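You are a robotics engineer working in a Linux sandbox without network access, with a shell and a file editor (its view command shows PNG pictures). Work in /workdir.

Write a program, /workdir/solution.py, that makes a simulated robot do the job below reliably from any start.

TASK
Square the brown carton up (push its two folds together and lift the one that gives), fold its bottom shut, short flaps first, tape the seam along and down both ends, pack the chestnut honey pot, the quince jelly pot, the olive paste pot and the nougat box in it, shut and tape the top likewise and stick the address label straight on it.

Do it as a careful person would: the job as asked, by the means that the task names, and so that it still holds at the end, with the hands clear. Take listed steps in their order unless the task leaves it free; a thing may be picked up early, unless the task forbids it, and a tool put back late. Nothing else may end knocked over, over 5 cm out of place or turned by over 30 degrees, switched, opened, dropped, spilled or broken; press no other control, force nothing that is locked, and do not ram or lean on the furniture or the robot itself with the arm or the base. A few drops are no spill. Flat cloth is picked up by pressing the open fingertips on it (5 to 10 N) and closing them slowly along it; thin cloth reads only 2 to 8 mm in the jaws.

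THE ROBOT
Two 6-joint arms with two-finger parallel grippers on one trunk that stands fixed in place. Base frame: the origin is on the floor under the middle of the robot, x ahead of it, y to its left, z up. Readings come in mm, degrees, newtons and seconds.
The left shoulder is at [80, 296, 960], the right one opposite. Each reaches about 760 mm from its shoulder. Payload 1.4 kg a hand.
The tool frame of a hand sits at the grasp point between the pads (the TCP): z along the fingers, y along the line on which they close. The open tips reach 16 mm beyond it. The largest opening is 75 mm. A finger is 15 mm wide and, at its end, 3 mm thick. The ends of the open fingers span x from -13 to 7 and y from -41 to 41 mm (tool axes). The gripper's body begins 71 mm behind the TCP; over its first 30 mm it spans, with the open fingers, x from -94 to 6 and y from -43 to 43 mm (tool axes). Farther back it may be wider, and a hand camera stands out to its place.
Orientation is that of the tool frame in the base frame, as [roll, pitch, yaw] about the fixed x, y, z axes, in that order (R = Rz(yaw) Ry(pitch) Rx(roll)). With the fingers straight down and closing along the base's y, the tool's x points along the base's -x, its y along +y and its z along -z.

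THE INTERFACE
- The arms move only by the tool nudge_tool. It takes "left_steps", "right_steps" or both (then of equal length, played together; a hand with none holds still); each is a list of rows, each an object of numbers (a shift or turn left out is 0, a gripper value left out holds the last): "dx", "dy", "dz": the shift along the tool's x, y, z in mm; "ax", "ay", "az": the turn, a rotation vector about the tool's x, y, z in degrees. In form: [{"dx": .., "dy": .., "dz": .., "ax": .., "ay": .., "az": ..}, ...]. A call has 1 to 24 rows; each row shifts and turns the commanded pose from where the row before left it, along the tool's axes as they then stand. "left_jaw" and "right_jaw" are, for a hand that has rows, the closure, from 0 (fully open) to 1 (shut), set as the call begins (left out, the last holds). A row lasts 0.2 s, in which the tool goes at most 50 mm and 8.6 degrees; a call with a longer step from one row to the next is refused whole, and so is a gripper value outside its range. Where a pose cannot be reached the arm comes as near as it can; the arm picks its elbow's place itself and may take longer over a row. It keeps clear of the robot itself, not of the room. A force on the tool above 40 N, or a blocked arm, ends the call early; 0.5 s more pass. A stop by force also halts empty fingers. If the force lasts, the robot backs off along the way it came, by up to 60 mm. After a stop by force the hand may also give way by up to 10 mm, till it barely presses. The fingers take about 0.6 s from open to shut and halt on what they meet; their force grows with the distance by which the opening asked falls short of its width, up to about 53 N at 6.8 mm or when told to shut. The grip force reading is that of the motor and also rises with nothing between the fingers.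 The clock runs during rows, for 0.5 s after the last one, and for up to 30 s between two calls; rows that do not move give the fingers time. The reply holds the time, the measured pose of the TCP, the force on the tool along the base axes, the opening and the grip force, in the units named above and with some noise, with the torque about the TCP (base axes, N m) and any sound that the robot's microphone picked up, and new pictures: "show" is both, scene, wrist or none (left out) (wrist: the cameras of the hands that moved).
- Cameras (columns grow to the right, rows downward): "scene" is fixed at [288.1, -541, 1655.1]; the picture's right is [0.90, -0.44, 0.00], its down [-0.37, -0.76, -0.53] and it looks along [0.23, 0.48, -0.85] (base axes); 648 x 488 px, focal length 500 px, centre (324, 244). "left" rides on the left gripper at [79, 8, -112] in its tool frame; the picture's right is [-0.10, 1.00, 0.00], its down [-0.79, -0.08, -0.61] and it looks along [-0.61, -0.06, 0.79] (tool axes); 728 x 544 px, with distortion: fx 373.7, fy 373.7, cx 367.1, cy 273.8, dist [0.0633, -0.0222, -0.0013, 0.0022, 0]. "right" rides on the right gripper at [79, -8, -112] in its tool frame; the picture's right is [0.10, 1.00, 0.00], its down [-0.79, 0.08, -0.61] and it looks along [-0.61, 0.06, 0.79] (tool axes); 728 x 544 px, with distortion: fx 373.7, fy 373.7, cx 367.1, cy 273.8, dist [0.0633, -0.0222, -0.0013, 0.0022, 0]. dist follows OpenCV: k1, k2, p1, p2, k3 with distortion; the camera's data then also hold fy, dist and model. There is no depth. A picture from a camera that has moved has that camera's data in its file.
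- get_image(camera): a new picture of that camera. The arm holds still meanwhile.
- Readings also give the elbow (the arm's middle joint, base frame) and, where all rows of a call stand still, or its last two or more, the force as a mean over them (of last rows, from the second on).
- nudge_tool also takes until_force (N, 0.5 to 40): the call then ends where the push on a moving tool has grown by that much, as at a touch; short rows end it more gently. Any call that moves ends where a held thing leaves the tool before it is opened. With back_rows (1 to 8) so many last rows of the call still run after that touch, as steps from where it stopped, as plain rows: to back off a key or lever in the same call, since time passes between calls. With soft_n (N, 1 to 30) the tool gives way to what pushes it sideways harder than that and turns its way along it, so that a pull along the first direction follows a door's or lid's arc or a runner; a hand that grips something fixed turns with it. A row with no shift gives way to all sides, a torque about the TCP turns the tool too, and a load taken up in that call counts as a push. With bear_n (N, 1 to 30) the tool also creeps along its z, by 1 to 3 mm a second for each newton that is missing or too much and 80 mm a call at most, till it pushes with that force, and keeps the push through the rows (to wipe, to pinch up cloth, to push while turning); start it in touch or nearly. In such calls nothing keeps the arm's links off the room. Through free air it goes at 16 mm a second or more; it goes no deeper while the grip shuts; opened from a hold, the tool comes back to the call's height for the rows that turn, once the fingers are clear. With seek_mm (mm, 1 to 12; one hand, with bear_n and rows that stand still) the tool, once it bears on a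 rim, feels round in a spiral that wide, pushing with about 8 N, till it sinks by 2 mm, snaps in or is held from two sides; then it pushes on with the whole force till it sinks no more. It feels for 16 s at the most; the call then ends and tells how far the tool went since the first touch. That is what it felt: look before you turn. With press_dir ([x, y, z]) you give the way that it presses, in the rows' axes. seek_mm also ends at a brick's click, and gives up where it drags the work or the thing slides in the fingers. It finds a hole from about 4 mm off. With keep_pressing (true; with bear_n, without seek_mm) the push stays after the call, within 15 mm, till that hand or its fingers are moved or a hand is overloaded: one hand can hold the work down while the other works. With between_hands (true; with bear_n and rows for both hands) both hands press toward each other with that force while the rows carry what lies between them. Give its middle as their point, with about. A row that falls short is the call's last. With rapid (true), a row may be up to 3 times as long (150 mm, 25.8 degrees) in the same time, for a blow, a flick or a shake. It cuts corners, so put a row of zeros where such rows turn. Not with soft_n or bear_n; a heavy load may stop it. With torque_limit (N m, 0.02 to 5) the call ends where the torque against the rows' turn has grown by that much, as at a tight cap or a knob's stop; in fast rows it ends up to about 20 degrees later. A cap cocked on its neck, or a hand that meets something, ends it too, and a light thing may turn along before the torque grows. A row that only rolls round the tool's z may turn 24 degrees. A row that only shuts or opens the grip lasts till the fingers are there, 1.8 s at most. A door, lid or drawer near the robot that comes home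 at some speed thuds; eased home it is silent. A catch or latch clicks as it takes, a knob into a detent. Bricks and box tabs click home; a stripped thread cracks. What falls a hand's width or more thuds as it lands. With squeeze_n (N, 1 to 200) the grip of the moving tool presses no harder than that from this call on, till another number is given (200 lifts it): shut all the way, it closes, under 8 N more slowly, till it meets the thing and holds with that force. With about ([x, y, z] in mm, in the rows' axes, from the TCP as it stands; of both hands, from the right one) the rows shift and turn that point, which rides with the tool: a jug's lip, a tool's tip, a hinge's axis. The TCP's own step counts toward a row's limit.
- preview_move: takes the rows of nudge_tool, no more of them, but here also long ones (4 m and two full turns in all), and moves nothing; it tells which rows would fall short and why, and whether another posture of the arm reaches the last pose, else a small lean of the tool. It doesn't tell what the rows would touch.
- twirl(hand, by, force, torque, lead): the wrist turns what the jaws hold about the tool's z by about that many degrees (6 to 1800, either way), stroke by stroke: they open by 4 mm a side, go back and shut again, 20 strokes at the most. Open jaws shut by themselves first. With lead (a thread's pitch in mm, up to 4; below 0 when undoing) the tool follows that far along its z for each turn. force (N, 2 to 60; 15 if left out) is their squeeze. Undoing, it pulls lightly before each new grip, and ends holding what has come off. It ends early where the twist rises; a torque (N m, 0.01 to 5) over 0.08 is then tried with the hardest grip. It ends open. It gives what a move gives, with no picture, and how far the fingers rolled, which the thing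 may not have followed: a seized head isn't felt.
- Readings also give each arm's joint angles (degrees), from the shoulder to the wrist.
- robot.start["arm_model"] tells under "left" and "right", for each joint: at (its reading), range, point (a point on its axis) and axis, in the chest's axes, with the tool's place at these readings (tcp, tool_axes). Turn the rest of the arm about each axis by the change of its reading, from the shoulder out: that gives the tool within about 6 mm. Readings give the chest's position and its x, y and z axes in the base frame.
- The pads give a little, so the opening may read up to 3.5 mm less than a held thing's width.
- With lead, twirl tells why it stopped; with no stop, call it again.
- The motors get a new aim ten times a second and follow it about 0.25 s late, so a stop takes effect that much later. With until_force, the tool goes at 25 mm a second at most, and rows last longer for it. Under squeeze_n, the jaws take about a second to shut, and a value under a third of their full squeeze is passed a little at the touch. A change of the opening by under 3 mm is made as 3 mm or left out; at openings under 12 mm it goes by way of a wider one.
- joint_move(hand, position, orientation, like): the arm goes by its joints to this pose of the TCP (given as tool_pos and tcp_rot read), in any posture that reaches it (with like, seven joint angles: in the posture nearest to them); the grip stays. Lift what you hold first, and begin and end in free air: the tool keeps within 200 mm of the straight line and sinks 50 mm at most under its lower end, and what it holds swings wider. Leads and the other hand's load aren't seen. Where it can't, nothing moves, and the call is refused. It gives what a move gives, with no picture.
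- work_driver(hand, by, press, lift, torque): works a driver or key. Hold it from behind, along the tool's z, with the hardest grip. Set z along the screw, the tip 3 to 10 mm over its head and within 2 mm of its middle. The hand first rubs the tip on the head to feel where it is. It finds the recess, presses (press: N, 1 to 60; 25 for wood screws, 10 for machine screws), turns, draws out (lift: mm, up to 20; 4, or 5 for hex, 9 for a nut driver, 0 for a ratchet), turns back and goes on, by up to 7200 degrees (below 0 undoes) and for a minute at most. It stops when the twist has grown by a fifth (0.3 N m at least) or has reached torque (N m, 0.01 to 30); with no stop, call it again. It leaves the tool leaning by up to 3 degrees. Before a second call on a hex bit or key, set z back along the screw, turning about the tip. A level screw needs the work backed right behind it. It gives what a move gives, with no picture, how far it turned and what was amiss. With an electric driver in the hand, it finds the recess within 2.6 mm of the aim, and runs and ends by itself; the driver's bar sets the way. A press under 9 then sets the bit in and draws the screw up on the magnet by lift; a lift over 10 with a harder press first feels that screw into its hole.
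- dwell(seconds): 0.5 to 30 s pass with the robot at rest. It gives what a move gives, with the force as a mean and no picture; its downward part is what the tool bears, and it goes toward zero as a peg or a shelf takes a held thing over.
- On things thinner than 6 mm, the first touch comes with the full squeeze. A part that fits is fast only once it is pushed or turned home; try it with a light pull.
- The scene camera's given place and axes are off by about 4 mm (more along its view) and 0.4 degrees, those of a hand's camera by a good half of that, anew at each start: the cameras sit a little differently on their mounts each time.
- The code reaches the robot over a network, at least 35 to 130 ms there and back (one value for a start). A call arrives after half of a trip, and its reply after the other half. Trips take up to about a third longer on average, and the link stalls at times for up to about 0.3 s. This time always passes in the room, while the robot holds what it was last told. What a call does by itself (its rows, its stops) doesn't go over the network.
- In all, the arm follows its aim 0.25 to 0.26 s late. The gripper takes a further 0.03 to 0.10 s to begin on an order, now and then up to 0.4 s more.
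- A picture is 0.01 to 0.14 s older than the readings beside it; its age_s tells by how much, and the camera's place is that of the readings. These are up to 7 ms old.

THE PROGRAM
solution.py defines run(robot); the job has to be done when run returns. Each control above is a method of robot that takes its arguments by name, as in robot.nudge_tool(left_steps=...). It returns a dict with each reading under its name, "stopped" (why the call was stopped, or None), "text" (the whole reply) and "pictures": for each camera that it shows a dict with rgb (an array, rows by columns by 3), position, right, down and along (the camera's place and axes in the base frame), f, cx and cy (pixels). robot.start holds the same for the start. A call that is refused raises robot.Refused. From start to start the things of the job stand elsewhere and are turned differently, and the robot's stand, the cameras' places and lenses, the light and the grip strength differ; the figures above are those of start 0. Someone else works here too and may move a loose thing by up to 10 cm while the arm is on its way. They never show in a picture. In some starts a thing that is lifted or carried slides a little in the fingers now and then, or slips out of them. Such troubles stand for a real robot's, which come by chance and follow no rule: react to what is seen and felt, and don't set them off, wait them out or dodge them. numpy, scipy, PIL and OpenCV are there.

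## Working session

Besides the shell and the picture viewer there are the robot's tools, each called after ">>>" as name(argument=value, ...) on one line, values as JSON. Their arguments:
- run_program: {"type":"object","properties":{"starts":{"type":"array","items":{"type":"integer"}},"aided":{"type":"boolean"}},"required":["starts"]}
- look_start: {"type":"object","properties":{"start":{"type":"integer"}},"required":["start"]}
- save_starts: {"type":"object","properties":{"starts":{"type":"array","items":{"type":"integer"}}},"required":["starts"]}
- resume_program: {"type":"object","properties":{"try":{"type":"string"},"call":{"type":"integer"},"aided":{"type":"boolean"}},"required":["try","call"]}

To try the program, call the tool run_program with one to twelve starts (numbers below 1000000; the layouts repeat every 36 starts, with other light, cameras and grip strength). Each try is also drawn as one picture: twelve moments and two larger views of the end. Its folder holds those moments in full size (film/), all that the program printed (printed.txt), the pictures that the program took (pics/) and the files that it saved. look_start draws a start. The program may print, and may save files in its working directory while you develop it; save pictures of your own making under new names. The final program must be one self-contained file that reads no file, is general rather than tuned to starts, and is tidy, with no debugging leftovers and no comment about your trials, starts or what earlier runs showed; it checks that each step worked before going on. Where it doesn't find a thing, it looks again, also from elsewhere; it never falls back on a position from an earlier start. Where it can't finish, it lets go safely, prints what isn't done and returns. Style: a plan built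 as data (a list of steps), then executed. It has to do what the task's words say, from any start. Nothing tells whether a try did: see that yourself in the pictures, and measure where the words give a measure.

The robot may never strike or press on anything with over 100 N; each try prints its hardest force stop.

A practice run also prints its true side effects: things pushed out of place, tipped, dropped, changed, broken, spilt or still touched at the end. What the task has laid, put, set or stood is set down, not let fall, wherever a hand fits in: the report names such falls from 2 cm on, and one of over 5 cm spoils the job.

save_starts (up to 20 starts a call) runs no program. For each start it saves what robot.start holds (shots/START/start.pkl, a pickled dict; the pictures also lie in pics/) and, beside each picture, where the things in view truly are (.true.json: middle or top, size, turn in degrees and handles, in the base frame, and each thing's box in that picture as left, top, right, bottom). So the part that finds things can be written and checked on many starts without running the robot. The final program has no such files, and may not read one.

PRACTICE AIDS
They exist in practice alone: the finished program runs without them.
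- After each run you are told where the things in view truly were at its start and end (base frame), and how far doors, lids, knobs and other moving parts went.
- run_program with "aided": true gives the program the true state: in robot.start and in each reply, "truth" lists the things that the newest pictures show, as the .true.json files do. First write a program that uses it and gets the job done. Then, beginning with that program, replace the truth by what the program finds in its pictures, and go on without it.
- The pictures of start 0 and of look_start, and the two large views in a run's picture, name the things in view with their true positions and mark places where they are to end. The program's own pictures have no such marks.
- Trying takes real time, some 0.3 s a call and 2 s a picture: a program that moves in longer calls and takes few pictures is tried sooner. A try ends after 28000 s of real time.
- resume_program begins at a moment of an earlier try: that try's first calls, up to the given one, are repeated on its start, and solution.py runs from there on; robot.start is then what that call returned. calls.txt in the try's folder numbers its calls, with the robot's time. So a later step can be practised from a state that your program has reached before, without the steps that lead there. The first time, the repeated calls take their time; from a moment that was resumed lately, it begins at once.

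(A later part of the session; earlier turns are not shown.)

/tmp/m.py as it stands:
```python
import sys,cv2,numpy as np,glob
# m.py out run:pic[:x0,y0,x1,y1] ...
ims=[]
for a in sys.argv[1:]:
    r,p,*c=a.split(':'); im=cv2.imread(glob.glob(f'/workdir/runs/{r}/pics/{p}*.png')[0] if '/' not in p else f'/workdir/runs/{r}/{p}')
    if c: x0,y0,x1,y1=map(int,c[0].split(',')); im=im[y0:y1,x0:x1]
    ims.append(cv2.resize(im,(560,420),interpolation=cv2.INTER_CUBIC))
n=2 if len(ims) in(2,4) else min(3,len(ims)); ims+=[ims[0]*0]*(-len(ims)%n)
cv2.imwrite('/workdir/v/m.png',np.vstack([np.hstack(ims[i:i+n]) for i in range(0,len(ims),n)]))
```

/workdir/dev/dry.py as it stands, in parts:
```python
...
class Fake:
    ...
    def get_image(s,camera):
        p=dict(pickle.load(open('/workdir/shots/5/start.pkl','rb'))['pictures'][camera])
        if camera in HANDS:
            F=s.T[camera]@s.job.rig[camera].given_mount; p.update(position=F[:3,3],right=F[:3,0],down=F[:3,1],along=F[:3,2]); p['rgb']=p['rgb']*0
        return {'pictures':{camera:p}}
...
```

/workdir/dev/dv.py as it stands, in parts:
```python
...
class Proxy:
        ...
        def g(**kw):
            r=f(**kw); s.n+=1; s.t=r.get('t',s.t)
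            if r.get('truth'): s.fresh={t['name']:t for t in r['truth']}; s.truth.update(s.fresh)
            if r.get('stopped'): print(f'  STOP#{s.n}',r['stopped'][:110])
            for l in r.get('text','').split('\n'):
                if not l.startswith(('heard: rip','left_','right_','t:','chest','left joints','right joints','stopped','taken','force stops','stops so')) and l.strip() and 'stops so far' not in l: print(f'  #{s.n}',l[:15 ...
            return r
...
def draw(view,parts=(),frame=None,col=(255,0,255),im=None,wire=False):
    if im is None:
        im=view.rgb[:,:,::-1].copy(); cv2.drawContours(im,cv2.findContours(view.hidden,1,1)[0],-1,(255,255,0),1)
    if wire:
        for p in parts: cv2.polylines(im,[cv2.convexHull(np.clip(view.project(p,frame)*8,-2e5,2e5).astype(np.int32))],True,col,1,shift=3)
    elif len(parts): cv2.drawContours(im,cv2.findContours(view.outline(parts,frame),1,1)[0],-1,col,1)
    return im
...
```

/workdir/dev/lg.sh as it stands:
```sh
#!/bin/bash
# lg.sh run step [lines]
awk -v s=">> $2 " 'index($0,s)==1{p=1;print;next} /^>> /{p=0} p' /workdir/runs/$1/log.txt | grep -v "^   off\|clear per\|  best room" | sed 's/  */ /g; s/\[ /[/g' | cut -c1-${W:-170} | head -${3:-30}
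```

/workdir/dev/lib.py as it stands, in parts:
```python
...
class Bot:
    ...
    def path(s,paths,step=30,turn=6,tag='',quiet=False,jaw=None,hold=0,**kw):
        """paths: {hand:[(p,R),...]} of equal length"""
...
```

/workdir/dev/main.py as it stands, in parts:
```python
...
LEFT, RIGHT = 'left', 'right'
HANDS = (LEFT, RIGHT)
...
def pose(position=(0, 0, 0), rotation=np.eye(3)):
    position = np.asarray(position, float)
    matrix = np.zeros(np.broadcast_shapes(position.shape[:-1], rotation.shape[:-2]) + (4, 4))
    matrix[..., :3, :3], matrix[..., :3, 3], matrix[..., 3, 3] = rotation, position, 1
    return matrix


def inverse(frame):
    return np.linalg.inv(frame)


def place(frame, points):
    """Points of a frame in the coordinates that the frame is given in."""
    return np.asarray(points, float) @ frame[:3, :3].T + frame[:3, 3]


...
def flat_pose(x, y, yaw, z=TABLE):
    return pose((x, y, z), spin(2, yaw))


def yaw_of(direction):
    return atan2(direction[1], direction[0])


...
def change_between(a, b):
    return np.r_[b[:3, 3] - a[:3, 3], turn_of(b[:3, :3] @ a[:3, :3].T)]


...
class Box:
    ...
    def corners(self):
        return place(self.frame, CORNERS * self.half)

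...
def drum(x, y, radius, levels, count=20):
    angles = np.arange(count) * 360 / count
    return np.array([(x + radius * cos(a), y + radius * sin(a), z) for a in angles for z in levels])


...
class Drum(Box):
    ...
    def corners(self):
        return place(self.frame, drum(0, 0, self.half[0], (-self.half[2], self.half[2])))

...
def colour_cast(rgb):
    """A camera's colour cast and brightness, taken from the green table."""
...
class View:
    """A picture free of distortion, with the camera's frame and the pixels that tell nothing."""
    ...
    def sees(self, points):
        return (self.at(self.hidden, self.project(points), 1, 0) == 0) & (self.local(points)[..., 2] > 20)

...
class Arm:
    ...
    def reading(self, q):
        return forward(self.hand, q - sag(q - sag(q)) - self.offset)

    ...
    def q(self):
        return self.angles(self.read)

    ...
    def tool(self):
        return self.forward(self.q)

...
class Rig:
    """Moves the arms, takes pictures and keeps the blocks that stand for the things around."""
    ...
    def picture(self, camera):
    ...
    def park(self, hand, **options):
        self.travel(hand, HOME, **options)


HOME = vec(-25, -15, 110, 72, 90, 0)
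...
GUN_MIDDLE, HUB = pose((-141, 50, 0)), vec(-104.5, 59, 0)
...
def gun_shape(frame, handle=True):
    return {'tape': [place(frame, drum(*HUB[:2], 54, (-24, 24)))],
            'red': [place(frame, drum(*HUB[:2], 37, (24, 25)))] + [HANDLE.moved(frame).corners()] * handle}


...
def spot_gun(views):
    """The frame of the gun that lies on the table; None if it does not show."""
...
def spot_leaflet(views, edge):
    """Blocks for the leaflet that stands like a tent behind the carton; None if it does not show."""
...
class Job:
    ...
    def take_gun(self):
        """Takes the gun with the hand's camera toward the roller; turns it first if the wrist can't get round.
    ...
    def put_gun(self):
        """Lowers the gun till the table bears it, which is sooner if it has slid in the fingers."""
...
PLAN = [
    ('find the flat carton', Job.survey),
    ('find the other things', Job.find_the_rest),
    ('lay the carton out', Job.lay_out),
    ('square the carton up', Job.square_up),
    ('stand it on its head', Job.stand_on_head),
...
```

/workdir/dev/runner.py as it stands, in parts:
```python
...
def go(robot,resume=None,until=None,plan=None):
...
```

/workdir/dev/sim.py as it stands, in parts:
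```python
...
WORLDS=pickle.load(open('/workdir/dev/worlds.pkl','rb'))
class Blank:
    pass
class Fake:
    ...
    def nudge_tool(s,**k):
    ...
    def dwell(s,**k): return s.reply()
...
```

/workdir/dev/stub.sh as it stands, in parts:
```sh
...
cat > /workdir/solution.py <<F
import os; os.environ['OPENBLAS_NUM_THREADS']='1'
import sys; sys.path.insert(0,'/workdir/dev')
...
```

```bash
cd /workdir && cp -r src dev/src_ctx18 && cat > /tmp/g243.py <<'E'
import sys; sys.path.insert(0,'/workdir/dev')
from dv import *
import json,glob
def load(run,n):
    p=glob.glob(f'/workdir/runs/{run}/pics/{n:03d}_*.png')[0]; d=json.load(open(p[:-3]+'json')); d['rgb']=cv2.imread(p)[:,:,::-1]
    return p,d
p,d=load('111_start243',467); print({k:v for k,v in d.items() if k!='rgb'})
for n in (467,454,412,409):
    try: p,d=load('111_start243',n)
    except IndexError: continue
    if 'scene' not in p: continue
    v=View('scene',d,colour_cast(d['rgb'])); g=spot_gun([v]); print(n,g[:3,3],yaw_of(g[:3,0]),place(g,HUB),place(g,(-294,32,0)))
print(spot_leaflet([v],260)[0].corners())
W=pickle.load(open('/workdir/dev/worlds.pkl','rb'))[243%36]; print(W['front'],W['leaflet'][0].corners(), W['gun'][:3,3],yaw_of(W['gun'][:3,0]))
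E
python /tmp/g243.py; sed -n 70,90p dev/sim.py; cat dev/ed.py; ls dev/simx.py
```

```text
{'position': [180.3, -835.9, 1446.1], 'right': [0.8823, -0.4706, 0.0], 'down': [-0.3272, -0.6135, -0.7187], 'along': [0.3382, 0.6342, -0.6953], 'f': 631.1, 'cx': 324.0, 'cy': 244.0, 'age_s': 0.037}
467 [ 693.4 -327.   749. ] 106.74935367212602 [ 667. -444.  749.] [ 747.5 -617.7  749. ]
454 [ 693.4 -327.   749. ] 106.75753424287069 [ 667.  -444.1  749. ] [ 747.5 -617.7  749. ]
[[ 855.2 -670.7  721.2]
 [ 941.3 -632.4 1011.3]
 [ 677.9 -272.4  721.2]
 [ 764.  -234.1 1011.3]
 [ 962.9 -622.7  682.9]
 [1049.  -584.4  973. ]
 [ 785.6 -224.4  682.9]
 [ 871.7 -186.1  973. ]]
250 [[ 727.  -657.2  721.2]
 [ 820.7 -647.4 1011.3]
 [ 681.4 -223.6  721.2]
 [ 775.2 -213.7 1011.3]
 [ 844.3 -644.9  682.9]
 [ 938.  -635.   973. ]
 [ 798.7 -211.3  682.9]
 [ 892.4 -201.4  973. ]] [ 620.5 -573.4  749. ] -6.192172022213008
    else:
        with mp.Pool(2) as p:
            for r in p.imap(one,S): print(r,flush=True)
def sub(f,a,b,n=1):
    f='/workdir/src/'+f if '/' not in f else f
    s=open(f).read(); assert s.count(a)>=1,(f,a); open(f,'w').write(s.replace(a,b,n))
def cut(f,a,b,new):
    """replace from the start of a up to the start of b (None: end)"""
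    f='/workdir/src/'+f if '/' not in f else f
    s=open(f).read(); i=s.index(a); j=len(s) if b is None else s.index(b,i+1); open(f,'w').write(s[:i]+new+s[j:])ls: cannot access 'dev/simx.py': No such file or directory
```

```bash
cd /workdir && cat > solution.py <<'E'
import os; os.environ['OPENBLAS_NUM_THREADS']='1'
import sys; sys.path.insert(0,'/workdir/dev')
from runner import *
_send=Rig.send
ON=[0]
def send(rig,aims,hold,options,*a):
    try: return _send(rig,aims,hold,options,*a)
    finally:
        r=rig[RIGHT]
        if ON[0]: print('   #',rig.robot.n,len(aims.get(RIGHT,[])),r.tool[:3,3],'lag',change_between(r.tool,r.goal),'F',r.force,r.width,r.q.round())
Rig.send=send
def take(job): ON[0]=1; job.take_gun(); ON[0]=0; job.put_gun(); job.rig.park(RIGHT); ON[0]=1
def run(robot): go(robot,plan=PLAN[:2]+[('take',take),PLAN[-2]])
E
```

```text
(no output)
```

>>> run_program(starts=[242], aided=true)

```text
start 242: the program ran to its end; ended at 191 s after 114 calls; force stops 0; side effects: none; picture: runs/112_start242/film.png
truly, at the start (base frame, mm): brown carton middle [487.0, -55.0, 722.0], turned -75.0 degrees; chestnut honey pot middle [416.0, 159.0, 753.0], turned 26.0 degrees; brown carton inside top [444.0, -66.0, 803.0], turned -75.0 degrees; quince jelly pot middle [368.0, 299.0, 753.0], turned 137.0 degrees; olive paste pot middle [546.0, 292.0, 753.0], turned -21.0 degrees; nougat box middle [523.0, 172.0, 755.0], turned 145.0 degrees; address label middle [641.0, 181.0, 795.0], turned -104.0 degrees; brown carton left bottom flap middle [394.0, -49.0, 728.0], turned to 0.0 degrees (shut 90.0, open 0.0); brown carton front bottom flap middle [399.0, -79.0, 722.0], turned to 0.0 degrees (shut 90.0, open 0.0); brown carton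 left wall middle [479.0, -25.0, 728.0], turned to 2.0 degrees (shut 90.0, open 0.0); brown carton back bottom flap middle [441.0, -233.0, 731.0], turned to 0.0 degrees (shut 90.0, open 0.0); brown carton right bottom flap middle [453.0, -261.0, 725.0], turned to -0.0 degrees (shut 90.0, open 0.0); brown carton back wall middle [529.0, -209.0, 731.0], turned to 178.0 degrees (shut 90.0, open 0.0); brown carton left top flap middle [563.0, -2.0, 728.0], turned to 0.0 degrees (shut 90.0, open 0.0); brown carton right wall middle [537.0, -238.0, 725.0], turned to 2.0 degrees (shut 90.0, open 0.0); brown carton front top flap middle [575.0, -30.0, 722.0], turned to 0.0 degrees (shut 90.0, open 0.0)
truly, at the end (base frame, mm): brown carton middle [487.0, -55.0, 722.0], turned -75.0 degrees; chestnut honey pot middle [416.0, 159.0, 753.0], turned 26.0 degrees; brown carton inside top [444.0, -66.0, 803.0], turned -75.0 degrees; quince jelly pot middle [368.0, 299.0, 753.0], turned 137.0 degrees; olive paste pot middle [546.0, 292.0, 753.0], turned -21.0 degrees; nougat box middle [523.0, 172.0, 755.0], turned 145.0 degrees; address label middle [641.0, 181.0, 795.0], turned -104.0 degrees; red tape gun middle [539.0, -487.0, 749.0], turned 13.0 degrees; brown carton right bottom flap middle [453.0, -261.0, 725.0], turned to -0.0 degrees (shut 90.0, open 0.0); brown carton right wall middle [537.0, -238.0, 725.0], turned to 2.0 degrees (shut 90.0, open 0.0); brown carton back bottom flap middle [441.0, -233.0, 731.0], turned to 0.0 degrees (shut 90.0, open 0.0); brown carton back wall middle [529.0, -209.0, 731.0], turned to 178.0 degrees (shut 90.0, open 0.0); brown carton right top flap middle [621.0, -215.0, 725.0], turned to -0.0 degrees (shut 90.0, open 0.0); brown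 carton back top flap middle [617.0, -184.0, 731.0], turned to 0.0 degrees (shut 90.0, open 0.0); leaflet middle [875.0, -265.0, 853.0], turned -80.0 degrees; brown carton front bottom flap middle [399.0, -79.0, 722.0], turned to 0.0 degrees (shut 90.0, open 0.0)
truly, parts that move: brown carton left bottom flap turns from 90 (shut) to 0 (open) degrees: 0 at the start, 0 to 0 on the way, 0 at the end; brown carton front bottom flap turns from 90 (shut) to 0 (open) degrees: 0 at the start, 0 to 0 on the way, 0 at the end; brown carton left wall turns from 90 (shut) to 0 (open) degrees: 2 at the start, 2 to 2 on the way, 2 at the end; brown carton back bottom flap turns from 90 (shut) to 0 (open) degrees: 0 at the start, 0 to 0 on the way, 0 at the end; brown carton right bottom flap turns from 90 (shut) to 0 (open) degrees: -0 at the start, -0 to -0 on the way, -0 at the end; brown carton back wall turns from 90 (shut) to 0 (open) degrees: 178 at the start, 178 to 178 on the way, 178 at the end; brown carton left top flap turns from 90 (shut) to 0 (open) degrees: 0 at the start, 0 to 0 on the way, 0 at the end; brown carton right wall turns from 90 (shut) to 0 (open) degrees: 2 at the start, 2 to 2 on the way, 2 at the end
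done 183s cpu7
```

```bash
cd /workdir && W=200 dev/lg.sh 112_start242 2 30; W=200 dev/lg.sh 112_start242 3 30
```

```text
>> 2 take 98s
 # 62 7 [486. -454.2 938.4] lag [2.7 -1.8 2.1 -1. -0.4 0.3] F [4.6 -0.1 0.7] 75.0 [-7. 29. 86. 50. 107. -85.]
turn [-26.6 -0.9 0. 0. 0. 30. ] 75.0
 # 64 9 [471.2 -531.9 805.7] lag [-1.3 3.8 -1.7 1.1 0.3 -1.4] F [-6.6 2. -0.5] 54.9 [-24. 65. 46. 69. 92. -39.]
 # 65 3 [469.7 -525.5 793.1] lag [1.7 1.2 -2.7 0.4 -0.2 -0.7] F [-0.3 0.3 0.4] 54.9 [-24. 66. 47. 68. 90. -37.]
 # 66 3 [471.1 -525.3 786.5] lag [0.2 -0.8 -2.5 -0.2 0. 0.3] F [-1.8 2. 0.9] 54.9 [-24. 67. 47. 67. 90. -37.]
 # 67 3 [469.4 -526.5 760.6] lag [0.9 -1.7 -3.4 -0.3 0. 0.5] F [0.1 0.4 2. ] 54.9 [-24. 69. 50. 63. 90. -38.]
 # 68 3 [470.1 -528.2 748.7] lag [0.3 -1.1 -2.9 -0.5 0.3 0.3] F [-0.4 -0.2 1.7] 54.9 [-24. 70. 51. 61. 90. -38.]
 # 69 0 [470.1 -527.9 746.9] lag [0.2 -1.4 -1.1 -0.3 0.3 0.1] F [6.5 -3.3 3.9] 21.9 [-24. 70. 51. 60. 91. -38.]
 grasp [-0.5 0. 0.3 -0.3 0.3 0. ] 21.9
 # 70 9 [469.5 -559. 748.4] lag [0.5 -0. 0.6 0.4 0.1 1.2] F [-6. 2.9 -1.5] 21.9 [-26. 68. 55. 58. 91. -69.]
 # 71 1 [470.6 -560.5 749.2] lag [-0.1 1.4 0.2 0.8 0.1 0.9] F [-6.3 4.7 -1.5] 21.9 [-26. 68. 54. 59. 91. -70.]
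 # 72 1 [470.3 -560.5 749.1] lag [-0.3 2.5 0.1 1.1 0.1 0.7] F [-6. 3.2 -1.7] 21.9 [-26. 68. 54. 59. 91. -70.]
 # 73 0 [467.5 -558.4 748.6] lag [2.5 0.5 0.7 0.4 -0.4 0.5] F [4.6 -2.4 -0.3] 54.9 [-26. 68. 55. 59. 91. -70.]
 # 74 3 [470.8 -559.9 800.7] lag [-0.5 1.5 3.5 0.6 0.2 0.4] F [0.1 -0.5 -2.3] 54.9 [-26. 64. 50. 67. 91. -70.]
 # 76 6 [471.9 -458.4 948.2] lag [2.4 -2.2 2.2 -0.6 -0.7 -0.4] F [5.1 0.4 0.9] 54.9 [-9. 35. 72. 64. 106. -67.]
 # 79 25 [476. -552.7 797.6] lag [3.4 -0.5 -0.3 1. -0.4 -1.4] F [-2.5 3.3 2. ] 54.9 [-40. 56. 69. 54. 77. 95.]
 # 80 3 [486.2 -553.9 789.5] lag [3.2 0.3 0.4 0.5 -0.6 -0.7] F [-5.2 3.6 0.4] 54.9 [-39. 58. 68. 53. 75. 98.]
 # 81 3 [483.8 -549.6 783.2] lag [1.7 0.2 -2.1 0.1 0. -0.1] F [0. -0.2 1.4] 54.9 [-39. 58. 69. 51. 75. 98.]
 # 82 3 [487.3 -543.6 759.3] lag [1.5 -1.8 -2.7 -0.4 -0. -0.3] F [-0.7 0.7 2.6] 54.9 [-38. 61. 69. 49. 75. 98.]
 # 83 3 [489.7 -544.4 750.2] lag [0.7 -0.8 -3.8 -0.2 0.4 -0.5] F [-0.4 -0.6 1.7] 54.9 [-38. 62. 69. 47. 76. 98.]
 # 84 0 [489.1 -544.6 749.2] lag [1.3 -0.6 -2.8 -0.3 0.4 -0.3] F [2.4 -3. 4.7] 21.9 [-38. 62. 70. 47. 76. 98.]
 grasp [-0.9 0.2 -1.2 -0. 0.5 -0.1] 21.9
 in hand [0.8 -0.8 0.3 0. 0. -0. ] 0.57
 # 86 6 [484.8 -548.8 796.6] lag [5.6 3.5 9.9 1.4 -1.3 -0.3] F [0.5 -0.7 -6.6] 21.9 [-38. 57. 67. 54. 78. 98.]
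 down 36 37.53298213426797 [-1.7 0.6 -2.7]
 down 25 24.4699080450024 [-1.7 1. -3.1]
 down 15 15.701812976093152 [0.7 0. -1.8]
 down 6 5.984996921995162 [-3. 0.7 -2.1]
 down -2 1.017598432132445 [0.6 0.5 -0.5]
>> 3 lay the gun back 153s
 # 98 15 [449.2 -460.7 940.7] lag [2.3 -0.9 1. -0.8 -0.4 0.1] F [-2.9 -0.1 -0.3] 54.9 [-9. 15. 106. 37. 105. -103.]
 # 100 8 [476.7 -564.9 806.1] lag [-3.6 5.3 -2.1 1.2 0.9 -1.3] F [-5.6 3.5 -0.7] 54.9 [-26. 64. 49. 67. 91. -72.]
 # 101 3 [469. -553.7 792.5] lag [0.6 2.6 -2. 0.5 0.1 -0.6] F [-5.5 1.9 0.6] 54.9 [-26. 65. 50. 68. 90. -69.]
 # 102 3 [474.6 -557.3 786.7] lag [1.3 0.3 -2.3 -0.1 -0.2 0.2] F [-5.9 2.4 0. ] 54.9 [-26. 66. 50. 66. 90. -69.]
 # 103 3 [474.1 -558. 760.3] lag [0.6 -1.1 -2.9 -0.5 0. 0.4] F [0.3 0.7 2. ] 54.9 [-26. 68. 52. 62. 90. -70.]
 # 104 3 [474.1 -560.1 749.3] lag [-0.1 -0.3 -3.2 -0.4 -0. 0.3] F [-1.4 1.8 2. ] 54.9 [-26. 69. 52. 60. 90. -70.]
 # 105 0 [473.6 -560.1 747.4] lag [0.4 -0.2 -1.2 -0.3 0.1 0.3] F [-0.5 -0.2 0.4] 21.9 [-26. 69. 53. 59. 91. -71.]
 grasp [-0.9 0.5 -0.3 -0.1 -0. 0.1] 21.9
 # 106 9 [467.8 -532.1 748. ] lag [3.1 4.2 1. 0.3 -0.6 -1.2] F [-8.6 3.3 -2.1] 21.9 [-25. 70. 51. 61. 91. -40.]
 # 107 1 [468.1 -528.2 748. ] lag [5.3 3.7 1.8 0.4 -1. -0.6] F [-5. 1.4 -3.5] 21.9 [-24. 70. 51. 61. 91. -38.]
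 # 108 1 [469.3 -527.5 747.8] lag [6.3 3.3 2.7 0.5 -1.2 -0.3] F [6.9 -2.9 -1.4] 21.9 [-24. 70. 51. 61. 91. -38.]
 # 109 0 [473.4 -526.7 749.6] lag [2.2 2.5 0.9 0.1 -0.4 -0.3] F [-4.4 1.4 -0.7] 54.9 [-24. 70. 50. 61. 90. -38.]
 # 110 3 [475.6 -527.6 801.2] lag [-0.8 3. 4.4 0.3 0.1 -0.2] F [1.4 0. -0.9] 54.9 [-24. 66. 46. 69. 90. -38.]
 # 112 6 [506.2 -467.7 933.7] lag [0.1 0. 2.6 -0.7 0.2 0.3] F [6.9 -1.8 0.2] 54.9 [-10. 46. 55. 70. 104. -64.]
 [end] #114 bB0 fB0 rB-0 C[487,-55,722] y-75 t0 !red tape gun[539,-487,749] y13 t0 bT0 rT-0
== 3 call 114 t190.4
```

```bash
cd /workdir && sed -n '68,74p;104,110p' runs/112_start242/calls.txt | tr '\n' ';'; cat > solution.py <<'E'
def run(robot):
    def show(r): print(r['t'],r['right_tool_pos'],r['right_tcp_rot'],r['right_wrist_force'],r['right_ft_torque'],r['right_width'],r['right_gripper_force'],r['right_joint angles'],r['left_wrist_force'],r['stopped'])
    show(robot.start)
    for c in ('scene','right'):
        r=robot.get_image(camera=c); print([(t['centre'],t.get('yaw'),t.get('tilt')) for t in r.get('truth',[]) if 'gun' in t['name']])
    show(robot.nudge_tool(right_steps=[{}]*4,right_jaw=1-55/75))
    for c in ('scene','right'): robot.get_image(camera=c)
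E
```

```text
68 121.8 s nudge_tool;69 125.0 s nudge_tool;70 127.5 s nudge_tool;71 128.4 s nudge_tool;72 129.2 s nudge_tool;73 130.9 s nudge_tool;74 132.1 s nudge_tool;104 177.1 s nudge_tool;105 180.5 s nudge_tool;106 183.1 s nudge_tool;107 184.1 s nudge_tool;108 184.9 s nudge_tool;109 186.7 s nudge_tool;110 188.0 s nudge_tool;
```

>>> resume_program(try="111_start242", call=892, aided=true)

```text
start 242: the program ran to its end; ended at 1738 s after 5 calls; force stops 0; side effects: pk gun is still touched; picture: runs/113_start242/film.png
truly, at the start (base frame, mm): brown carton middle [487.0, -55.0, 722.0], turned -75.0 degrees; chestnut honey pot middle [416.0, 159.0, 753.0], turned 26.0 degrees; brown carton inside top [444.0, -66.0, 803.0], turned -75.0 degrees; quince jelly pot middle [368.0, 299.0, 753.0], turned 137.0 degrees; olive paste pot middle [546.0, 292.0, 753.0], turned -21.0 degrees; nougat box middle [523.0, 172.0, 755.0], turned 145.0 degrees; address label middle [641.0, 181.0, 795.0], turned -104.0 degrees; brown carton left bottom flap middle [394.0, -49.0, 728.0], turned to 0.0 degrees (shut 90.0, open 0.0); brown carton front bottom flap middle [399.0, -79.0, 722.0], turned to 0.0 degrees (shut 90.0, open 0.0); brown carton left wall middle [479.0, -25.0, 728.0], turned to 2.0 degrees (shut 90.0, open 0.0); brown carton back bottom flap middle [441.0, -233.0, 731.0], turned to 0.0 degrees (shut 90.0, open 0.0); brown carton right bottom flap middle [453.0, -261.0, 725.0], turned to -0.0 degrees (shut 90.0, open 0.0); brown carton back wall middle [529.0, -209.0, 731.0], turned to 178.0 degrees (shut 90.0, open 0.0); brown carton left top flap middle [563.0, -2.0, 728.0], turned to 0.0 degrees (shut 90.0, open 0.0); brown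 carton right wall middle [537.0, -238.0, 725.0], turned to 2.0 degrees (shut 90.0, open 0.0); brown carton front top flap middle [575.0, -30.0, 722.0], turned to 0.0 degrees (shut 90.0, open 0.0)
truly, at the end (base frame, mm): brown carton middle [355.0, -157.0, 772.0], turned 120.0 degrees; chestnut honey pot middle [485.0, -177.0, 760.0], turned -1.0 degrees; brown carton inside top [425.0, -116.0, 728.0], turned 120.0 degrees; quince jelly pot middle [425.0, -144.0, 759.0], turned 113.0 degrees; olive paste pot middle [436.0, -91.0, 759.0], turned 177.0 degrees; nougat box middle [373.0, -62.0, 762.0], turned 116.0 degrees; address label middle [446.0, -99.0, 825.0], turned -150.0 degrees; red tape gun middle [520.0, -467.0, 753.0], turned 50.0 degrees; brown carton left wall middle [482.0, -212.0, 772.0], turned to 89.8 degrees (shut 90.0, open 0.0); brown carton left top flap middle [461.0, -177.0, 819.0], turned to 90.0 degrees (shut 90.0, open 0.0); brown carton left bottom flap middle [461.0, -177.0, 725.0], turned to 89.7 degrees (shut 90.0, open 0.0); brown carton front top flap middle [390.0, -136.0, 823.0], turned to 90.2 degrees (shut 90.0, open 0.0); brown carton front bottom flap middle [390.0, -136.0, 722.0], turned to 90.0 degrees (shut 90.0, open 0.0); brown carton back top flap middle [461.0, -95.0, 823.0], turned to 90.3 degrees (shut 90.0, open 0.0); brown carton back bottom flap middle [461.0, -95.0, 722.0], turned to 90.0 degrees (shut 90.0, open 0.0); brown carton back wall middle [496.0, -74.0, 772.0], turned to 90.2 degrees (shut 90.0, open 0.0)
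truly, parts that move: brown carton left bottom flap turns from 90 (shut) to 0 (open) degrees: 0 at the start, -0.5 to 98.9 on the way, 89.7 at the end; brown carton front bottom flap turns from 90 (shut) to 0 (open) degrees: 0 at the start, -3.5 to 90.3 on the way, 90 at the end; brown carton left wall turns from 90 (shut) to 0 (open) degrees: 2 at the start, 2 to 133 on the way, 89.8 at the end; brown carton back bottom flap turns from 90 (shut) to 0 (open) degrees: 0 at the start, -46.9 to 90.3 on the way, 90 at the end; brown carton right bottom flap turns from 90 (shut) to 0 (open) degrees: -0 at the start, -8.7 to 98.7 on the way, 89.7 at the end; brown carton back wall turns from 90 (shut) to 0 (open) degrees: 178 at the start, 47 to 178 on the way, 90.2 at the end; brown carton left top flap turns from 90 (shut) to 0 (open) degrees: 0 at the start, -27.9 to 99.5 on the way, 90 at the end; brown carton right wall turns from 90 (shut) to 0 (open) degrees: 2 at the start, 2 to 133 on the way, 89.8 at the end
1735.3 [459.8, -521.6, 767.5] [178.8, -3.8, -163.2] [-1.7, -0.2, 39.0] [0.03, -0.3, 0.12] 0.0 46.1 [-24.7, 65.6, 0.0, 53.1, 64.9, 91.6, -41.5] [1.8, 0.5, 1.1] None
[([520.0, -461.0, 753.0], 46.0, 6)]
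[([520.0, -461.0, 753.0], 46.0, 6)]
1737.5 [464.5, -522.5, 765.0] [179.9, -2.8, -164.6] [-2.1, 4.0, 35.9] [-0.81, -0.54, 0.03] 54.9 0.1 [-24.7, 65.4, 0.0, 53.7, 63.1, 91.8, -40.0] [1.2, 0.3, 0.9] None
```

```bash
cd /workdir && ls runs/113_start242/pics | grep png | tr '\n' ' '; P=($(ls runs/113_start242/pics | grep png | tail -4 | cut -d_ -f1)); python /tmp/m.py $(for p in "${P[@]}"; do echo 113_start242:$p; done)
```

```text
958_scene.png 959_right.png 961_scene.png 962_right.png 
```

View /workdir/v/m.png

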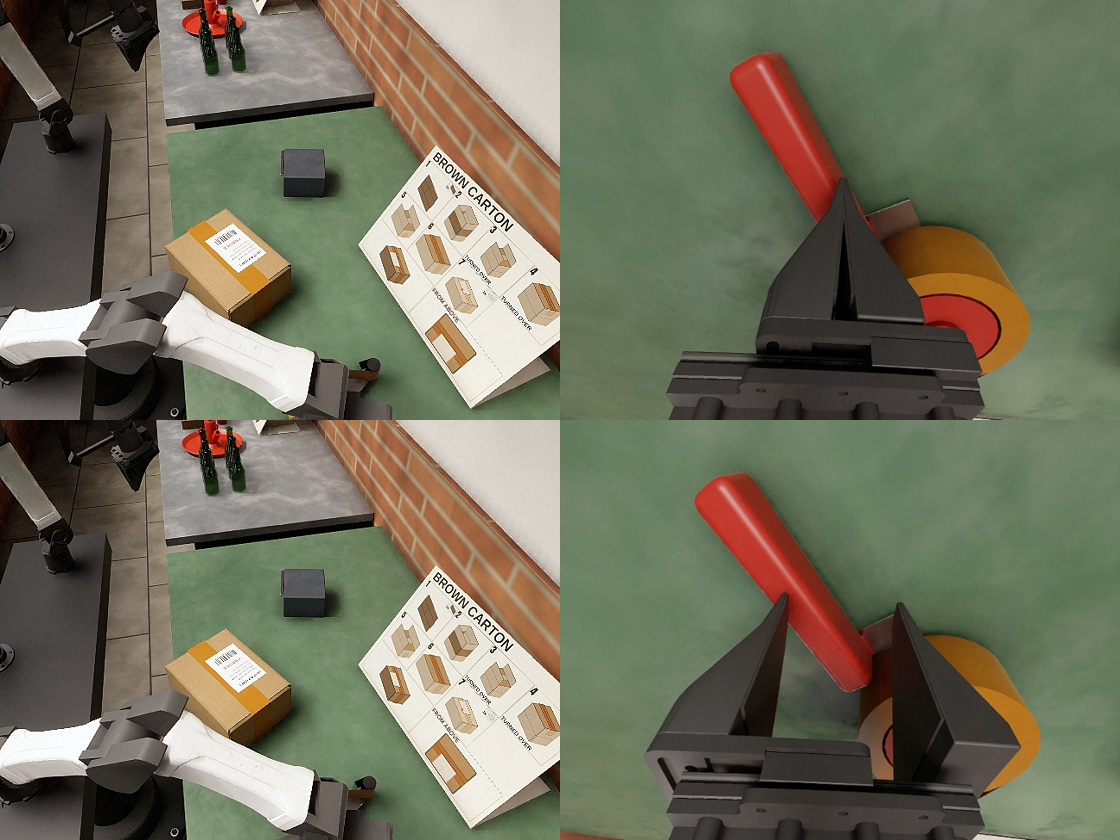

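```bash
cd /workdir && cat > /tmp/g242.py <<'E'
import sys; sys.path.insert(0,'/workdir/dev')
from dv import *
import json,glob
run='111_start242'
job,_,_=pickle.load(open('/workdir/runs/112_start242/ck_1.pkl','rb')); rig=job.rig
class RB:
    def get_image(s,camera):
        p=glob.glob(f'/workdir/runs/{run}/pics/{s.k:03d}_*.png')[0]; d=json.load(open(p[:-3]+'json')); d['rgb']=cv2.imread(p)[:,:,::-1]
        return {'pictures':{camera:d}}
rig.robot=RB()
for h in HANDS: rig[h].read=rig[h].reading(HOME)
def pic(k,c,w=0): rig.robot.k=k; rig[RIGHT].width=w; return rig.picture(c)
ims=[]
for vs in ([pic(928,'scene')],[pic(928,'scene'),pic(930,'right')],[pic(928,'scene'),pic(927,'right'),pic(925,'right')],[pic(955,'scene'),pic(957,'right',55)]):
    g=spot_gun(vs)
    if g is None: print(None); continue
    print(place(g,HUB),yaw_of(g[:3,0]),place(g,(-215,32,0)))
    if len(vs)==2: ims+=[cv2.resize(draw(v,sum(gun_shape(g).values(),[])+[place(g,drum(0,0,12,(-25,25)))],wire=True),(640,480)) for v in vs]
cv2.imwrite('/workdir/v/m.png',np.vstack([np.hstack(ims[:2]),np.hstack(ims[2:4])]))
E
python /tmp/g242.py; grep -n "settle(" src/*.py; grep -n "def sees" -A8 src/b_vision.py; sed -n 220,232p src/b_vision.py
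```

```text
None
[ 537.3 -432.   749. ] 43.54875052009308 [ 475.8 -527.7  749. ]
[ 538.6 -431.   749. ] 44.05693976793952 [ 478.  -527.2  749. ]
[ 548.2 -443.7  749. ] 37.007253754811686 [ 476.2 -531.8  749. ]
src/c_rig.py:333:    def settle(self, targets, within=1.5, rounds=2):
src/g_flaps.py:79:        rig.settle({hand: way[-2] for hand, way in ways.items()})
src/i_tape.py:27:        rig.settle({RIGHT: way[-2]})
103:    def sees(self, points):
104-        return (self.at(self.hidden, self.project(points), 1, 0) == 0) & (self.local(points)[..., 2] > 20)
105-
106-    def sample(self, colour, points):
107-        """How much of the colour shows at these points; 0 where they can't be seen."""
108-        return self.at(self.like(colour), self.project(points)) * self.sees(points)
109-
110-
111-def rim_samples(view, frame, parts, hidden, gap):
    score, turns = np.zeros(len(frames)), np.swapaxes(frames[:, :3, :3], 1, 2)
    for colour, given, weight in marks:
        given = np.asarray(given, float)
        points, shown, seen = given[:, :3] @ turns + frames[:, None, :3, 3], 0.0, 0.0
        for view in views:
            pixels = np.rint(view.project(points)).astype(int)
            column, row = (np.clip(pixels[..., k], 0, size - 1) for k, size in enumerate(view.hidden.shape[::-1]))
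            sees = (view.hidden[row, column] == 0) & (column == pixels[..., 0]) & (row == pixels[..., 1])
            if given.shape[1] > 3:
                sees &= (unit(view.frame[:3, 3] - points) * (given[:, 3:] @ turns)).sum(-1) > 0.3
            shown, seen = shown + (view.like(colour)[row, column] * sees).mean(1), seen + sees.mean(1)
        score += weight * (shown + 0.06) / (seen + 0.15)
    return score
```

View /workdir/v/m.png

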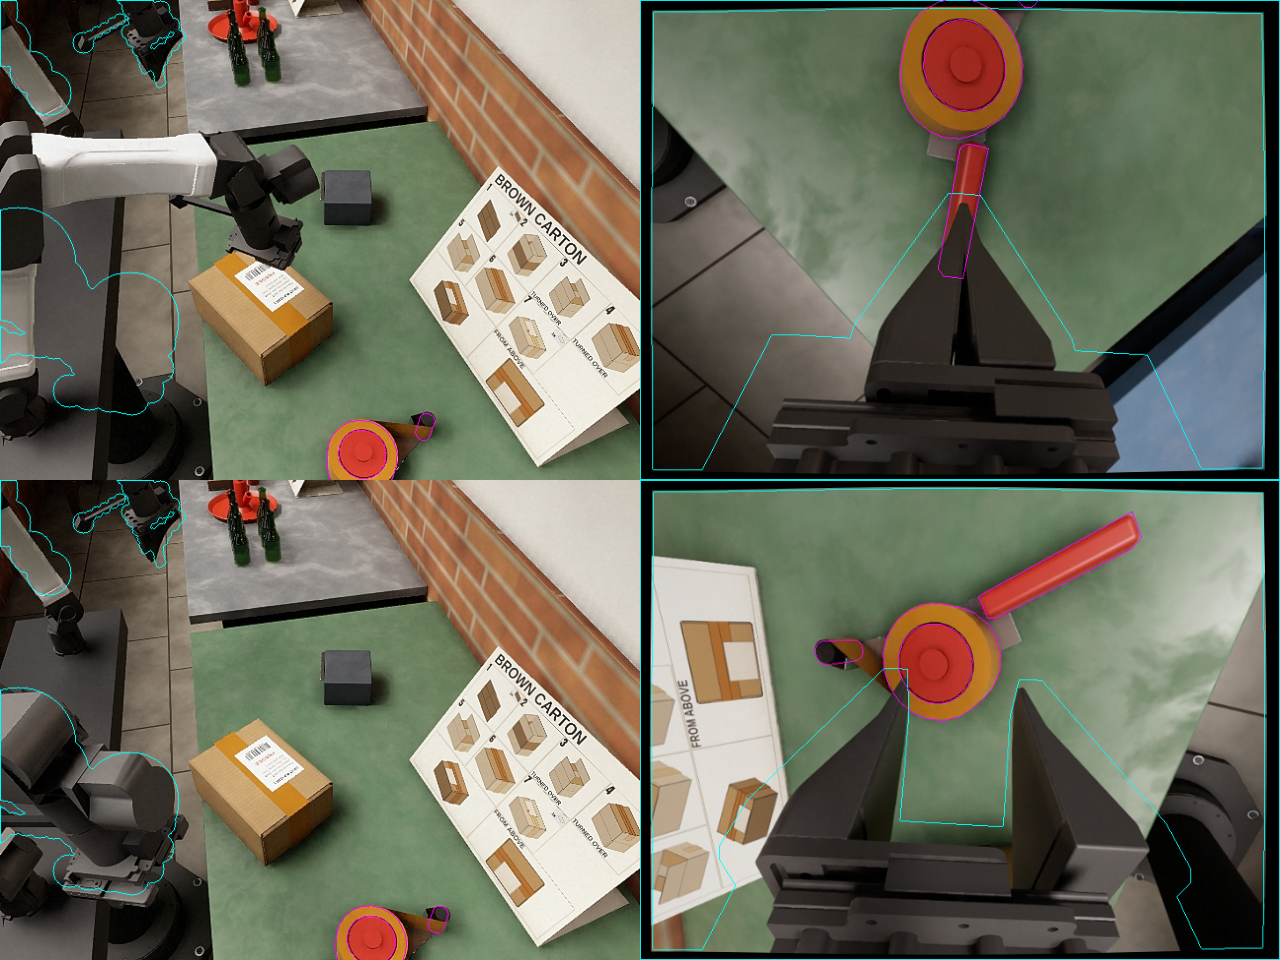

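```bash
cd /workdir && cat > solution.py <<'E'
def run(robot):
    def show(r): print(r['t'],r['right_tool_pos'],r['right_tcp_rot'],r['right_wrist_force'],r['right_width'],r['right_gripper_force'],r['stopped'],[l[:200] for l in r['text'].split('\n') if not l.startswith(('left','right','t:','chest'))])
    def gun():
        r=robot.get_image(camera='right'); print([(t['centre'],t.get('yaw'),t.get('tilt')) for t in r.get('truth',[]) if 'gun' in t['name']])
    show(robot.start); gun()
    show(robot.nudge_tool(right_steps=[{}]*6,right_jaw=1,squeeze_n=30)); gun()
    show(robot.dwell(seconds=2))
E
```

```text
(no output)
```

>>> resume_program(try="111_start242", call=888, aided=true)

```text
start 242: the program ran to its end; ended at 1734 s after 4 calls; force stops 0; side effects: pk gun is still touched; picture: runs/114_start242/film.png
truly, at the start (base frame, mm): brown carton middle [487.0, -55.0, 722.0], turned -75.0 degrees; chestnut honey pot middle [416.0, 159.0, 753.0], turned 26.0 degrees; brown carton inside top [444.0, -66.0, 803.0], turned -75.0 degrees; quince jelly pot middle [368.0, 299.0, 753.0], turned 137.0 degrees; olive paste pot middle [546.0, 292.0, 753.0], turned -21.0 degrees; nougat box middle [523.0, 172.0, 755.0], turned 145.0 degrees; address label middle [641.0, 181.0, 795.0], turned -104.0 degrees; brown carton left bottom flap middle [394.0, -49.0, 728.0], turned to 0.0 degrees (shut 90.0, open 0.0); brown carton front bottom flap middle [399.0, -79.0, 722.0], turned to 0.0 degrees (shut 90.0, open 0.0); brown carton left wall middle [479.0, -25.0, 728.0], turned to 2.0 degrees (shut 90.0, open 0.0); brown carton back bottom flap middle [441.0, -233.0, 731.0], turned to 0.0 degrees (shut 90.0, open 0.0); brown carton right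 bottom flap middle [453.0, -261.0, 725.0], turned to -0.0 degrees (shut 90.0, open 0.0); brown carton back wall middle [529.0, -209.0, 731.0], turned to 178.0 degrees (shut 90.0, open 0.0); brown carton left top flap middle [563.0, -2.0, 728.0], turned to 0.0 degrees (shut 90.0, open 0.0); brown carton right wall middle [537.0, -238.0, 725.0], turned to 2.0 degrees (shut 90.0, open 0.0); brown carton front top flap middle [575.0, -30.0, 722.0], turned to 0.0 degrees (shut 90.0, open 0.0)
truly, at the end (base frame, mm): brown carton middle [355.0, -157.0, 772.0], turned 120.0 degrees; chestnut honey pot middle [485.0, -177.0, 760.0], turned -1.0 degrees; brown carton inside top [425.0, -116.0, 728.0], turned 120.0 degrees; quince jelly pot middle [425.0, -144.0, 759.0], turned 113.0 degrees; olive paste pot middle [436.0, -91.0, 759.0], turned 177.0 degrees; nougat box middle [373.0, -62.0, 762.0], turned 116.0 degrees; address label middle [446.0, -99.0, 825.0], turned -150.0 degrees; red tape gun middle [519.0, -460.0, 753.0], turned 44.0 degrees; brown carton left wall middle [482.0, -212.0, 772.0], turned to 89.8 degrees (shut 90.0, open 0.0); brown carton left top flap middle [461.0, -177.0, 819.0], turned to 90.0 degrees (shut 90.0, open 0.0); brown carton left bottom flap middle [461.0, -177.0, 725.0], turned to 89.7 degrees (shut 90.0, open 0.0); brown carton front top flap middle [390.0, -136.0, 823.0], turned to 90.2 degrees (shut 90.0, open 0.0); brown carton front bottom flap middle [390.0, -136.0, 722.0], turned to 90.0 degrees (shut 90.0, open 0.0); brown carton back top flap middle [461.0, -95.0, 823.0], turned to 90.3 degrees (shut 90.0, open 0.0); brown carton back bottom flap middle [461.0, -95.0, 722.0], turned to 90.0 degrees (shut 90.0, open 0.0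)
truly, parts that move: brown carton left bottom flap turns from 90 (shut) to 0 (open) degrees: 0 at the start, -0.5 to 98.9 on the way, 89.7 at the end; brown carton front bottom flap turns from 90 (shut) to 0 (open) degrees: 0 at the start, -3.5 to 90.3 on the way, 90 at the end; brown carton left wall turns from 90 (shut) to 0 (open) degrees: 2 at the start, 2 to 133 on the way, 89.8 at the end; brown carton back bottom flap turns from 90 (shut) to 0 (open) degrees: 0 at the start, -46.9 to 90.3 on the way, 90 at the end; brown carton right bottom flap turns from 90 (shut) to 0 (open) degrees: -0 at the start, -8.7 to 98.7 on the way, 89.7 at the end; brown carton back wall turns from 90 (shut) to 0 (open) degrees: 178 at the start, 47 to 178 on the way, 90.2 at the end; brown carton left top flap turns from 90 (shut) to 0 (open) degrees: 0 at the start, -27.9 to 99.5 on the way, 90 at the end; brown carton right wall turns from 90 (shut) to 0 (open) degrees: 2 at the start, 2 to 133 on the way, 89.8 at the end
1724.2 [455.8, -512.2, 765.9] [178.9, -3.8, -143.1] [-6.0, 5.7, 37.2] 54.6 0.0 None []
[([520.0, -460.0, 753.0], 44.0, 6)]
1731.0 [465.4, -524.6, 765.3] [-177.5, -4.2, -143.4] [-3.4, 1.9, 32.8] 19.8 29.2 None []
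[([519.0, -460.0, 753.0], 44.0, 6)]
1733.8 [465.4, -524.6, 765.3] [-177.5, -4.2, -143.4] [-3.2, 0.8, 33.3] 19.8 29.1 None []
```

```bash
cd /workdir && cat > /tmp/g242b.py <<'E'
import sys; sys.path.insert(0,'/workdir/dev')
from dv import *
job,_,_=pickle.load(open('/workdir/runs/112_start242/ck_1.pkl','rb')); a=job.rig[RIGHT]
G=flat_pose(520,-460,44,749)@inverse(GUN_MIDDLE)
for p,r in (([455.8, -512.2, 765.9],[178.9, -3.8, -143.1]),([465.4, -524.6, 765.3],[-177.5, -4.2, -143.4])):
    a.read=pose(p,Rotation.from_euler('xyz',r,degrees=True).as_matrix()); print(a.tool[:3,3],(inverse(G)@a.tool)[:3].round(2),a.q)
print(a.errors)
E
python /tmp/g242b.py; P=($(ls runs/114_start242/pics | grep png | tail -2 | cut -d_ -f1)); python /tmp/m.py $(for p in "${P[@]}"; do echo 114_start242:$p; done); grep -h "   grasp" runs/10[0-9]_*/log.txt | sed 's/[][]/ /g' | awk '{n=sqrt($2*$2+$3*$3); z=$4; printf "%d %d\n", n, z}' | sort -n | uniq -c | awk '{printf "%s:(%s,%s) ",$1,$2,$3}'
```

```text
[ 450.7 -520.5  764.8] [[  -1.     0.2   -0.1 -232.9]
 [   0.2    1.    -0.    54.7]
 [   0.1   -0.    -1.    15.8]] [-22.4  60.1  66.4  55.6  93.1 -56. ]
[ 460.  -532.7  764.3] [[  -1.     0.2   -0.1 -234.7]
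 [   0.2    1.    -0.1   39.4]
 [   0.1   -0.1   -1.    15.3]] [-22.6  60.6  65.6  53.1  95.2 -56.1]
[ -0.    0.2   0.   -2.    0.4   3.1 -10.3  -8.1  -0.4   0.1  -0.3   0.4  -1.    2.9  -0.1  -0.1   0.1]
14:(0,-1) 131:(0,0) 10:(0,1) 8:(1,-1) 5:(1,-2) 92:(1,0) 2:(1,1) 2:(1,2) 1:(2,-2) 15:(2,0) 1:(3,-3) 
```

View /workdir/v/m.png

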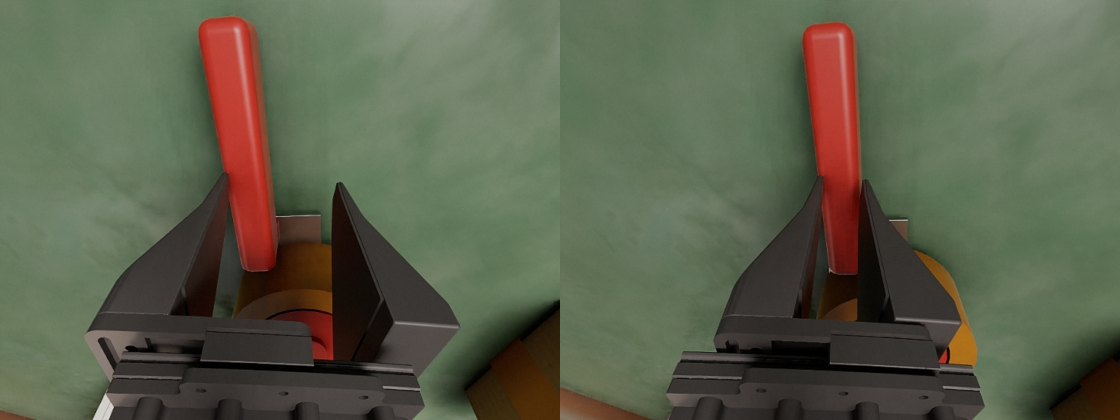

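```bash
cd /workdir/dev && python - <<'E'
s=open('sim.py').read(); s=s.replace("class Blank:\n    pass","class Blank:\n    def sees(s,p): return np.ones(len(p),bool)"); open('sim.py','w').write(s)
E
OPENBLAS_NUM_THREADS=1 timeout 560 python simgun.py 27 26 0 5 11 17
```

```text
27 first1 0.9s: 1 1 0 1 1 1 2d 1 2 1 2 1
26 first1 0.9s: 0 1 0 2 2 1 2 1 2 0 0 2
0 first1 0.9s: 2 1 3d 0 2 1 4ddd 1 3d 1 0 3dd
5 first1 0.8s: 1 1 1 2 1 1 0 0 2 2 0 1
11 first1 0.9s: 1 2 1 1 0 1 1 1 2d 1 1 0
17 first1 0.9s: 0 0 2 0 1 2 1 1 0 0 0 1
```

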